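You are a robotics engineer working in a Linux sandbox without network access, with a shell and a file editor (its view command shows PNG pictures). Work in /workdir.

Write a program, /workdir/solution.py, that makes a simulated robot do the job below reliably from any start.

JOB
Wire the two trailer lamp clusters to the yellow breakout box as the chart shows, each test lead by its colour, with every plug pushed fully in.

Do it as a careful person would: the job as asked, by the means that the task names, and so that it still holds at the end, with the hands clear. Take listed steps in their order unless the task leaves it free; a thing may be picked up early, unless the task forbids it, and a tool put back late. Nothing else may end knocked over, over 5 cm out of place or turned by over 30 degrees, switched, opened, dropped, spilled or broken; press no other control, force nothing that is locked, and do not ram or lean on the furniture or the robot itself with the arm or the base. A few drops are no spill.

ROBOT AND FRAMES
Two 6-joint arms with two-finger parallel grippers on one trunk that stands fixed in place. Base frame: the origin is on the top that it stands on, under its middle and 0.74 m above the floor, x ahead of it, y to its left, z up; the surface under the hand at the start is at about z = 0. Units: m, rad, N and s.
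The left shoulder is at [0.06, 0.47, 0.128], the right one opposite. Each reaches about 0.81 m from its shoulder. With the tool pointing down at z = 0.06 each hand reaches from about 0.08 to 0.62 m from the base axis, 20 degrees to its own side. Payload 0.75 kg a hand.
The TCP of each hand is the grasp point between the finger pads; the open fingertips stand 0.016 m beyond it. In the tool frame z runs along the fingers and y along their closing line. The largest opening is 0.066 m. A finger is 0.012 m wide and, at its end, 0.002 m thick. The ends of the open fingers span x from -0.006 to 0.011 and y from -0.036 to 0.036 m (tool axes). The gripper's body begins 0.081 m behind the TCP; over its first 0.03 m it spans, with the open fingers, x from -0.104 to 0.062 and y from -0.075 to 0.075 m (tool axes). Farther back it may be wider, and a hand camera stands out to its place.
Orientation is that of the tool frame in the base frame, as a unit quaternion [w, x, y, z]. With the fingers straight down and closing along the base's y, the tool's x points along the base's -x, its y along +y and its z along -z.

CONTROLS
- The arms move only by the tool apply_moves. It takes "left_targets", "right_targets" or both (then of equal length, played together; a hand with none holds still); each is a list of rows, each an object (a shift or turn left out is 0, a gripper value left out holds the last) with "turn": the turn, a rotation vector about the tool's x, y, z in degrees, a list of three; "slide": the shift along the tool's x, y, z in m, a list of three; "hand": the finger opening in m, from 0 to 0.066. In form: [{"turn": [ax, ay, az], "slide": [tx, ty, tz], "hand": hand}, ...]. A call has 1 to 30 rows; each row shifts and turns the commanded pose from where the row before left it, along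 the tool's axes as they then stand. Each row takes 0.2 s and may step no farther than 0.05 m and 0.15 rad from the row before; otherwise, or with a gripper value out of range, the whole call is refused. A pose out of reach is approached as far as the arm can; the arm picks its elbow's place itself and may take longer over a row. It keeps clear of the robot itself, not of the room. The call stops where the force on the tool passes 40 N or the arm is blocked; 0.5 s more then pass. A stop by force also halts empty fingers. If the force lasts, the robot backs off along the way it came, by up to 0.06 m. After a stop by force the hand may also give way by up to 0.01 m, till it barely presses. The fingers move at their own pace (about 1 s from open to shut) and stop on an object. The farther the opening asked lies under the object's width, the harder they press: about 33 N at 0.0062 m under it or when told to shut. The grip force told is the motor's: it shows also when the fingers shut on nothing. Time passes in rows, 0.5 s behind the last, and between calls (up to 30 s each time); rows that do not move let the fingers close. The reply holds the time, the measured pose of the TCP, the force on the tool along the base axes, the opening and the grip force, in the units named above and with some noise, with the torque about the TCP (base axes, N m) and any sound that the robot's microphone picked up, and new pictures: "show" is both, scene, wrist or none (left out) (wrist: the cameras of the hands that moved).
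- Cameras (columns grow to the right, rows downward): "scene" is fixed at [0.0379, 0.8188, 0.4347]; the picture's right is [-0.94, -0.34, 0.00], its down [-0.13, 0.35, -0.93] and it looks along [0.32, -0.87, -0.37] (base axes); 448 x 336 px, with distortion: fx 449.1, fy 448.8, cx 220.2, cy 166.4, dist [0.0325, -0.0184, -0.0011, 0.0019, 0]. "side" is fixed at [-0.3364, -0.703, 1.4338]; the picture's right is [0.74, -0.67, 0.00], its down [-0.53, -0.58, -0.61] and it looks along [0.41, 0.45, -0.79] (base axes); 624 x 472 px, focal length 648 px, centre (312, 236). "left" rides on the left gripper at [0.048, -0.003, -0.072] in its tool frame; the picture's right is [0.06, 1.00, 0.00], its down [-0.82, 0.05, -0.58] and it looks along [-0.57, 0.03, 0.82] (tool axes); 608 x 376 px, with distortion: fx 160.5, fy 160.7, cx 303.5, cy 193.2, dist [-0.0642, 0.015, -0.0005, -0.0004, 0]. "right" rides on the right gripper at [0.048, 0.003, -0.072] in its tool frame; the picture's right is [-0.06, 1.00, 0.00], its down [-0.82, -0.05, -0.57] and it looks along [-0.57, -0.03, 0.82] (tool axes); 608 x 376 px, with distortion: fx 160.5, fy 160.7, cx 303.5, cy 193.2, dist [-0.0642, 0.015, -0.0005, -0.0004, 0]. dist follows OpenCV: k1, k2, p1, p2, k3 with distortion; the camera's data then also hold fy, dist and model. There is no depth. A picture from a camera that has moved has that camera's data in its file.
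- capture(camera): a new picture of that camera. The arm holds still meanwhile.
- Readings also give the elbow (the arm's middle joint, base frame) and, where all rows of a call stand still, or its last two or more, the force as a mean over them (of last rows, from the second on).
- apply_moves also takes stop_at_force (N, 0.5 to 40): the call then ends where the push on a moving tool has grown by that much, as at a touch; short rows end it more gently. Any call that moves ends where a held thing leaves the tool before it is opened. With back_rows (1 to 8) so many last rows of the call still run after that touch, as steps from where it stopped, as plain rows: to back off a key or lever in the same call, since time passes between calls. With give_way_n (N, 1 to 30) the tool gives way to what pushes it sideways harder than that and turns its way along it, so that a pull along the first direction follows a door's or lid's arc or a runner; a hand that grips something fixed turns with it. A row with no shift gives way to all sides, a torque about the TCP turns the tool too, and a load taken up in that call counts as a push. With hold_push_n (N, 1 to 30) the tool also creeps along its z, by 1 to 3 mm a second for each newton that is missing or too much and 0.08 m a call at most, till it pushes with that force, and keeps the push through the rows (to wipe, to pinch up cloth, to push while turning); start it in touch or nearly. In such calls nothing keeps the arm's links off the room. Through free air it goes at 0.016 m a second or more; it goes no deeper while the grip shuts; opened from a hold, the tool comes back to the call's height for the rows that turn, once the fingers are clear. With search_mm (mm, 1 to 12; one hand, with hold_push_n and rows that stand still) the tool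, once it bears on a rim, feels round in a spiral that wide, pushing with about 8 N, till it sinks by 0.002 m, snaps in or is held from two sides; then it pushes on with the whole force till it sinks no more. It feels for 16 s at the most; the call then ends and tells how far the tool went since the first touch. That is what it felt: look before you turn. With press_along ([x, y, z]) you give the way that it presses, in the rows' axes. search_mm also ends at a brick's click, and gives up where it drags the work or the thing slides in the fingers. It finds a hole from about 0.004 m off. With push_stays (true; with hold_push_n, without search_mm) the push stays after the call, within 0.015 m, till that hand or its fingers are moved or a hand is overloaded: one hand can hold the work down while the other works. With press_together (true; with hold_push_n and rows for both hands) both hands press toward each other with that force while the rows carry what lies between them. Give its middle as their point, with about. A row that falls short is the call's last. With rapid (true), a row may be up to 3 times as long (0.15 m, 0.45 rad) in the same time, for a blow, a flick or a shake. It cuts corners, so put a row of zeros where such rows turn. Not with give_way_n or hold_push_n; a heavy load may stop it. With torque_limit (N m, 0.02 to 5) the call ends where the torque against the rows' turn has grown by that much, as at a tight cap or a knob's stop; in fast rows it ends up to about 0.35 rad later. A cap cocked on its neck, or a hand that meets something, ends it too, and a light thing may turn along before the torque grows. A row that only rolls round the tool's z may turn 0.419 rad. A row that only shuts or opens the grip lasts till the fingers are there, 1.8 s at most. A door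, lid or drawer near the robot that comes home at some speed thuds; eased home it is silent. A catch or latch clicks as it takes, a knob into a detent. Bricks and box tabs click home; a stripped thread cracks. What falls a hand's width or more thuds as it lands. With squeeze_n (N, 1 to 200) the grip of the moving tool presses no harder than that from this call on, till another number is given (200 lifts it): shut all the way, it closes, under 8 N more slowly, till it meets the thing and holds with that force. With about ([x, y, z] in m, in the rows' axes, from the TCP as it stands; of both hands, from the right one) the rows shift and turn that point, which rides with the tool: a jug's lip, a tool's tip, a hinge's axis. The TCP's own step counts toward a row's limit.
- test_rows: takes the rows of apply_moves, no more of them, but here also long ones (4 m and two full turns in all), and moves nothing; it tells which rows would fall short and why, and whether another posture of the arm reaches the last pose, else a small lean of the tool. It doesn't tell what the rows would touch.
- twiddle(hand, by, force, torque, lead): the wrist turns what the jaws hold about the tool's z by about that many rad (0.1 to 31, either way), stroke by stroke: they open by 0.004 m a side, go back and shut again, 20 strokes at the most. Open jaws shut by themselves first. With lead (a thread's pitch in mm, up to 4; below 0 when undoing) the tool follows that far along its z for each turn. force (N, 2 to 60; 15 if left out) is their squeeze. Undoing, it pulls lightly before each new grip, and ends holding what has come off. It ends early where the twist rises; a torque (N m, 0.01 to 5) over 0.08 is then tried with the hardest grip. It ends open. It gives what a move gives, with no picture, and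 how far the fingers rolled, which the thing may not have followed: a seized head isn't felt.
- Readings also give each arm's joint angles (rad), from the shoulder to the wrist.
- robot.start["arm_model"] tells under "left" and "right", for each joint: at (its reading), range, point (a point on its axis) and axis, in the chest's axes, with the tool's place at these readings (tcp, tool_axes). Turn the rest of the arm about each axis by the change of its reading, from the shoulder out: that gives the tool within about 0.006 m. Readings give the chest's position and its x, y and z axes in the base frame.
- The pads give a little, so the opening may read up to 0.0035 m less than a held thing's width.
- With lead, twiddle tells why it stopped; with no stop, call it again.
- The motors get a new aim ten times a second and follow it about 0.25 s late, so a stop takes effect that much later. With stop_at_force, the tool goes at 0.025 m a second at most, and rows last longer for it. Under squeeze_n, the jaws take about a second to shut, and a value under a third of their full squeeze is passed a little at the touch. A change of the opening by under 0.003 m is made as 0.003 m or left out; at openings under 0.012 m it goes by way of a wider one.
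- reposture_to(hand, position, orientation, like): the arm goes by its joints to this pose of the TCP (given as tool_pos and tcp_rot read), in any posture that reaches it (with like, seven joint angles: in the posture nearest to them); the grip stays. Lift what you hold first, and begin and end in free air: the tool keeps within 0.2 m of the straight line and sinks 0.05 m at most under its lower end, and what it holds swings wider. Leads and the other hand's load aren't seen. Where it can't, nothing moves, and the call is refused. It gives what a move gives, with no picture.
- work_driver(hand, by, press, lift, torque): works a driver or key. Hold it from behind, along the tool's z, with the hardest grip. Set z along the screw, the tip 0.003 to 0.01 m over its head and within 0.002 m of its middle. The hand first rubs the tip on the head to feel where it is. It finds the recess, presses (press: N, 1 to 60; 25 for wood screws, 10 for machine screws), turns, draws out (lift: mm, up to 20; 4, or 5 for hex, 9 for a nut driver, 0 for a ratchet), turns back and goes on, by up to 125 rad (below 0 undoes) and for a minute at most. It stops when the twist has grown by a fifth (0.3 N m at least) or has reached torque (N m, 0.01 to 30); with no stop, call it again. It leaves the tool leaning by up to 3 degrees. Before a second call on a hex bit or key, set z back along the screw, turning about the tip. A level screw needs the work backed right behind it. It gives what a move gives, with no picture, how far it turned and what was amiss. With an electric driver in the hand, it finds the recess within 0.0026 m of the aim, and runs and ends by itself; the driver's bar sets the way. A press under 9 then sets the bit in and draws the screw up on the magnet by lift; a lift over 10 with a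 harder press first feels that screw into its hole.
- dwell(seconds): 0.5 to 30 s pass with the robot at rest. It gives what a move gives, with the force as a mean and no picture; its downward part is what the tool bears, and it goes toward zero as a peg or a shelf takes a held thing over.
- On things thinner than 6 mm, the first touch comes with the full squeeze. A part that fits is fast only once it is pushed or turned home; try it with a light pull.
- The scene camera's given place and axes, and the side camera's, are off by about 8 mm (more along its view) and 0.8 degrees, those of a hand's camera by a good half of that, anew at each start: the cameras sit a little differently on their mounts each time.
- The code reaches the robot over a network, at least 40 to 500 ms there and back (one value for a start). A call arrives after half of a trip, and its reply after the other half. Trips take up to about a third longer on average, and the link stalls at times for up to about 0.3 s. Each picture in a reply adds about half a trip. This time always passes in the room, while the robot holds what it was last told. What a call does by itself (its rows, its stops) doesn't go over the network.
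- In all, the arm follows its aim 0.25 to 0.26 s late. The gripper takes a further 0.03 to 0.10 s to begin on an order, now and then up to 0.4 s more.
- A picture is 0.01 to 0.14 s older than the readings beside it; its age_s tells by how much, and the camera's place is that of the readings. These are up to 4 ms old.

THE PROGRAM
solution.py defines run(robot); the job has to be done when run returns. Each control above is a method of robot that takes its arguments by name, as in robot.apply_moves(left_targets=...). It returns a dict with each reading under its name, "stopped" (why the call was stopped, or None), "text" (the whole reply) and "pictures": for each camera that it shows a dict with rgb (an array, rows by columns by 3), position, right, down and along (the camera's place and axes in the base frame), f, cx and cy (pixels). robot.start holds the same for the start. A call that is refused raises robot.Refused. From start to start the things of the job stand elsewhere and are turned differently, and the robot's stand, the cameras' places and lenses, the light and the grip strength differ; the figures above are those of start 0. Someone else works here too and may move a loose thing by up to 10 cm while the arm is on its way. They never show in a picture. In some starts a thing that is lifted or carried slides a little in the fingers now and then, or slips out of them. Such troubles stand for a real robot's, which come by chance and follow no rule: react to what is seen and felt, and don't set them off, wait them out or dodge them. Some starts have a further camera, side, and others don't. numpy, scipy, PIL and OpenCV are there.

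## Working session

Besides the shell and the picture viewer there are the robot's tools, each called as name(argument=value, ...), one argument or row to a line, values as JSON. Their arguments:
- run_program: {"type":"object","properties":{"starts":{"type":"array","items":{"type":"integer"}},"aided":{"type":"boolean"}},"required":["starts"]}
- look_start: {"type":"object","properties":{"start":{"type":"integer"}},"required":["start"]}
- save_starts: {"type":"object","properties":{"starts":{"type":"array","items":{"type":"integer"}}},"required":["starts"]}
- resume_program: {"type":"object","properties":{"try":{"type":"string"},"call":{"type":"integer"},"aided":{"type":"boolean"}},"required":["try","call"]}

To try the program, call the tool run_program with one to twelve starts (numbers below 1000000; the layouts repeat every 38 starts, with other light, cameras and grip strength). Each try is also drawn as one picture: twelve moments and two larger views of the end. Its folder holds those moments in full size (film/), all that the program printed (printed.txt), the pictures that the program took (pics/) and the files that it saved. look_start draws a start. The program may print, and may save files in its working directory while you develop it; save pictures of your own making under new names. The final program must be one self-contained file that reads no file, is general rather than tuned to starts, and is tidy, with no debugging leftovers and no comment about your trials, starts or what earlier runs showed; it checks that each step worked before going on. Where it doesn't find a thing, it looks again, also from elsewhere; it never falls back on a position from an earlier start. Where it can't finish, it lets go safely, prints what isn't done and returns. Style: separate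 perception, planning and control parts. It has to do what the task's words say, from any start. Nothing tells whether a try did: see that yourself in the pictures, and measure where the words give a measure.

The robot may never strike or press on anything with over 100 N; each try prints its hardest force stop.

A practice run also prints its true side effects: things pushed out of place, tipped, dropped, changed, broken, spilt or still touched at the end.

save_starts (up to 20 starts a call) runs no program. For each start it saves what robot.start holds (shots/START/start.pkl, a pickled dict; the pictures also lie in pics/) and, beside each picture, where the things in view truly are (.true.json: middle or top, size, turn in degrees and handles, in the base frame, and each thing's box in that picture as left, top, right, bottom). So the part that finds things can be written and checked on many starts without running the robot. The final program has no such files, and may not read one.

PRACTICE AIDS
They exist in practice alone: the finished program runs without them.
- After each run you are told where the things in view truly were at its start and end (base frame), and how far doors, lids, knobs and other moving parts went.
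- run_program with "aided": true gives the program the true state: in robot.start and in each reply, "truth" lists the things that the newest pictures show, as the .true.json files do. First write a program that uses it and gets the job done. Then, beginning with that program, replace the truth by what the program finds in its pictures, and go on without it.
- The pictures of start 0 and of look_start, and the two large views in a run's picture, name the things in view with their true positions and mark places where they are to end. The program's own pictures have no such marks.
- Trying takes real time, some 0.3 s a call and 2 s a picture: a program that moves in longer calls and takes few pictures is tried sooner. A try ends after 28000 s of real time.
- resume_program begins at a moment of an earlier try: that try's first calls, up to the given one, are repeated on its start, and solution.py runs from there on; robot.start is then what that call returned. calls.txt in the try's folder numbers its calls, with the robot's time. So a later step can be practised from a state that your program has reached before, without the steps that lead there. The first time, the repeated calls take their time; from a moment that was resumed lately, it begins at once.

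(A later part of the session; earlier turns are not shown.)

View /workdir/view/a.png

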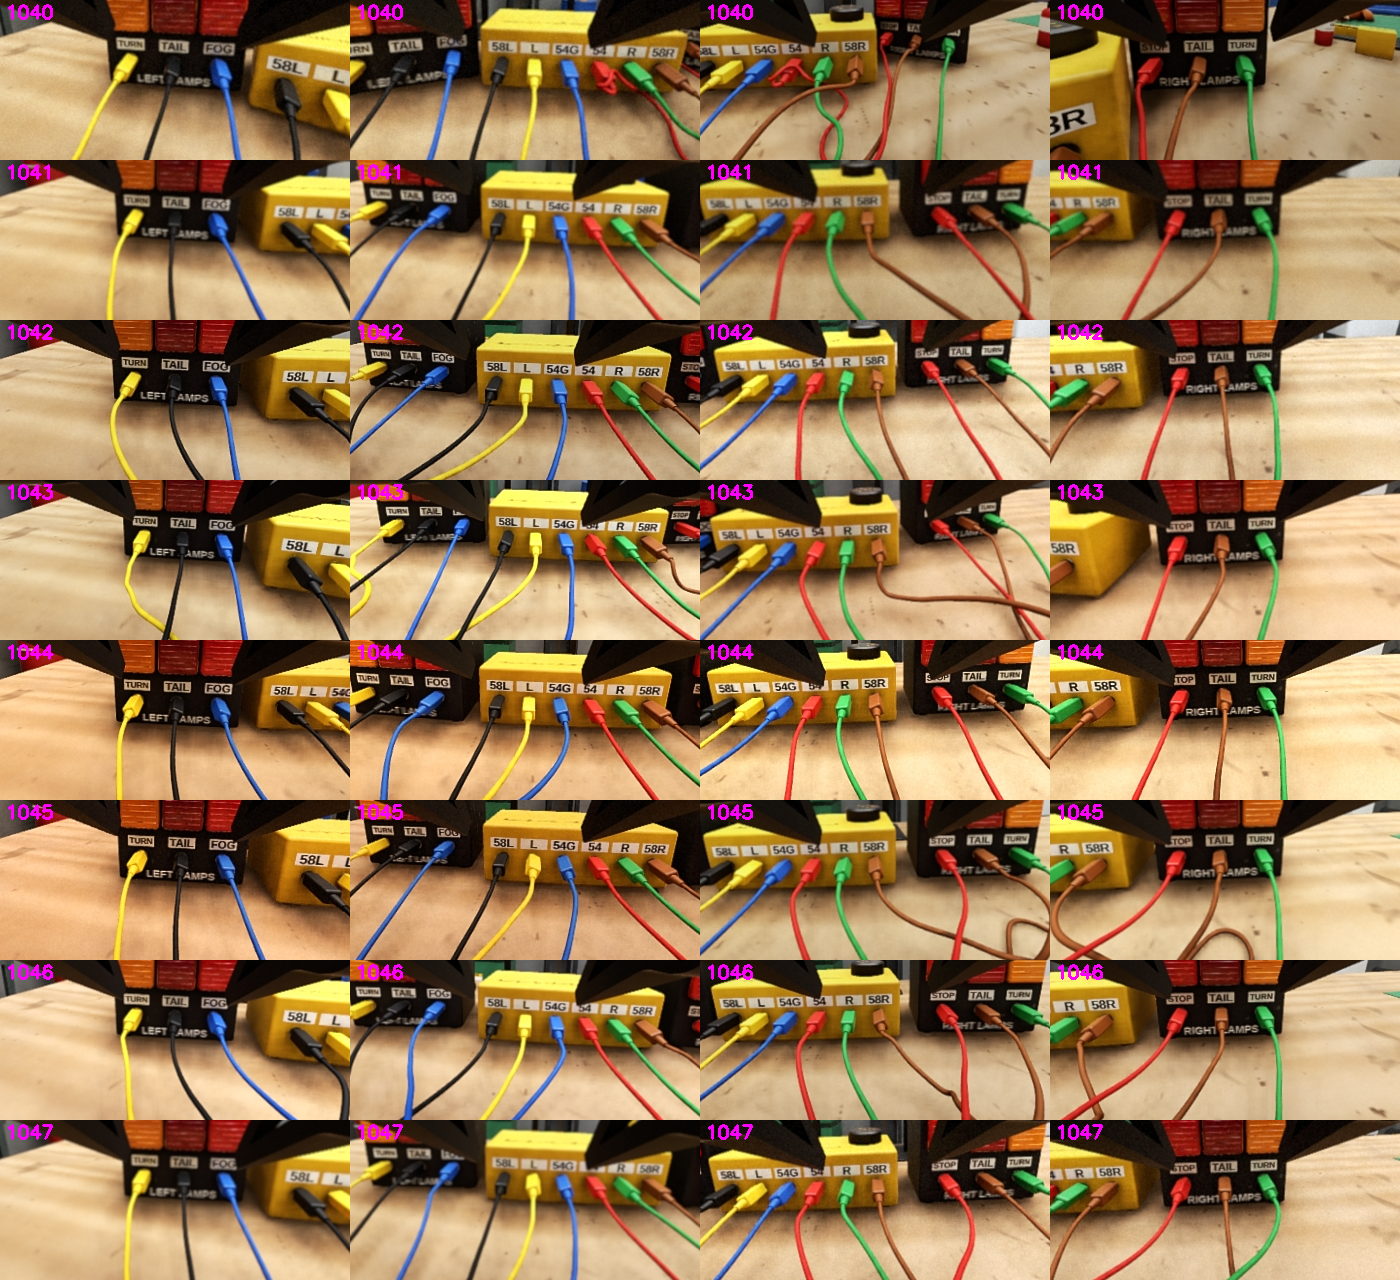

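View /workdir/runs/066_start1040/film.png

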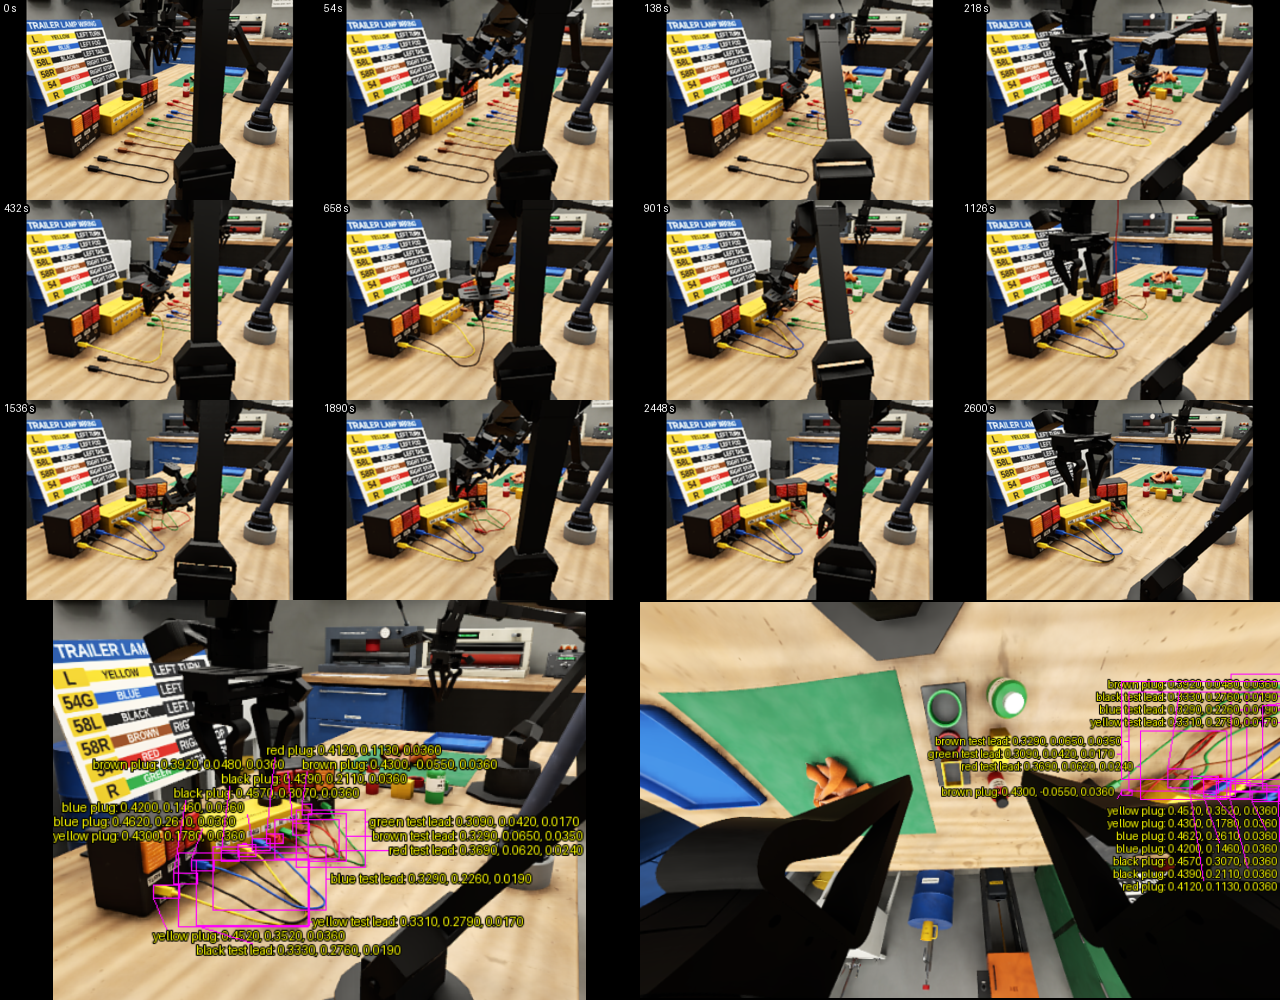

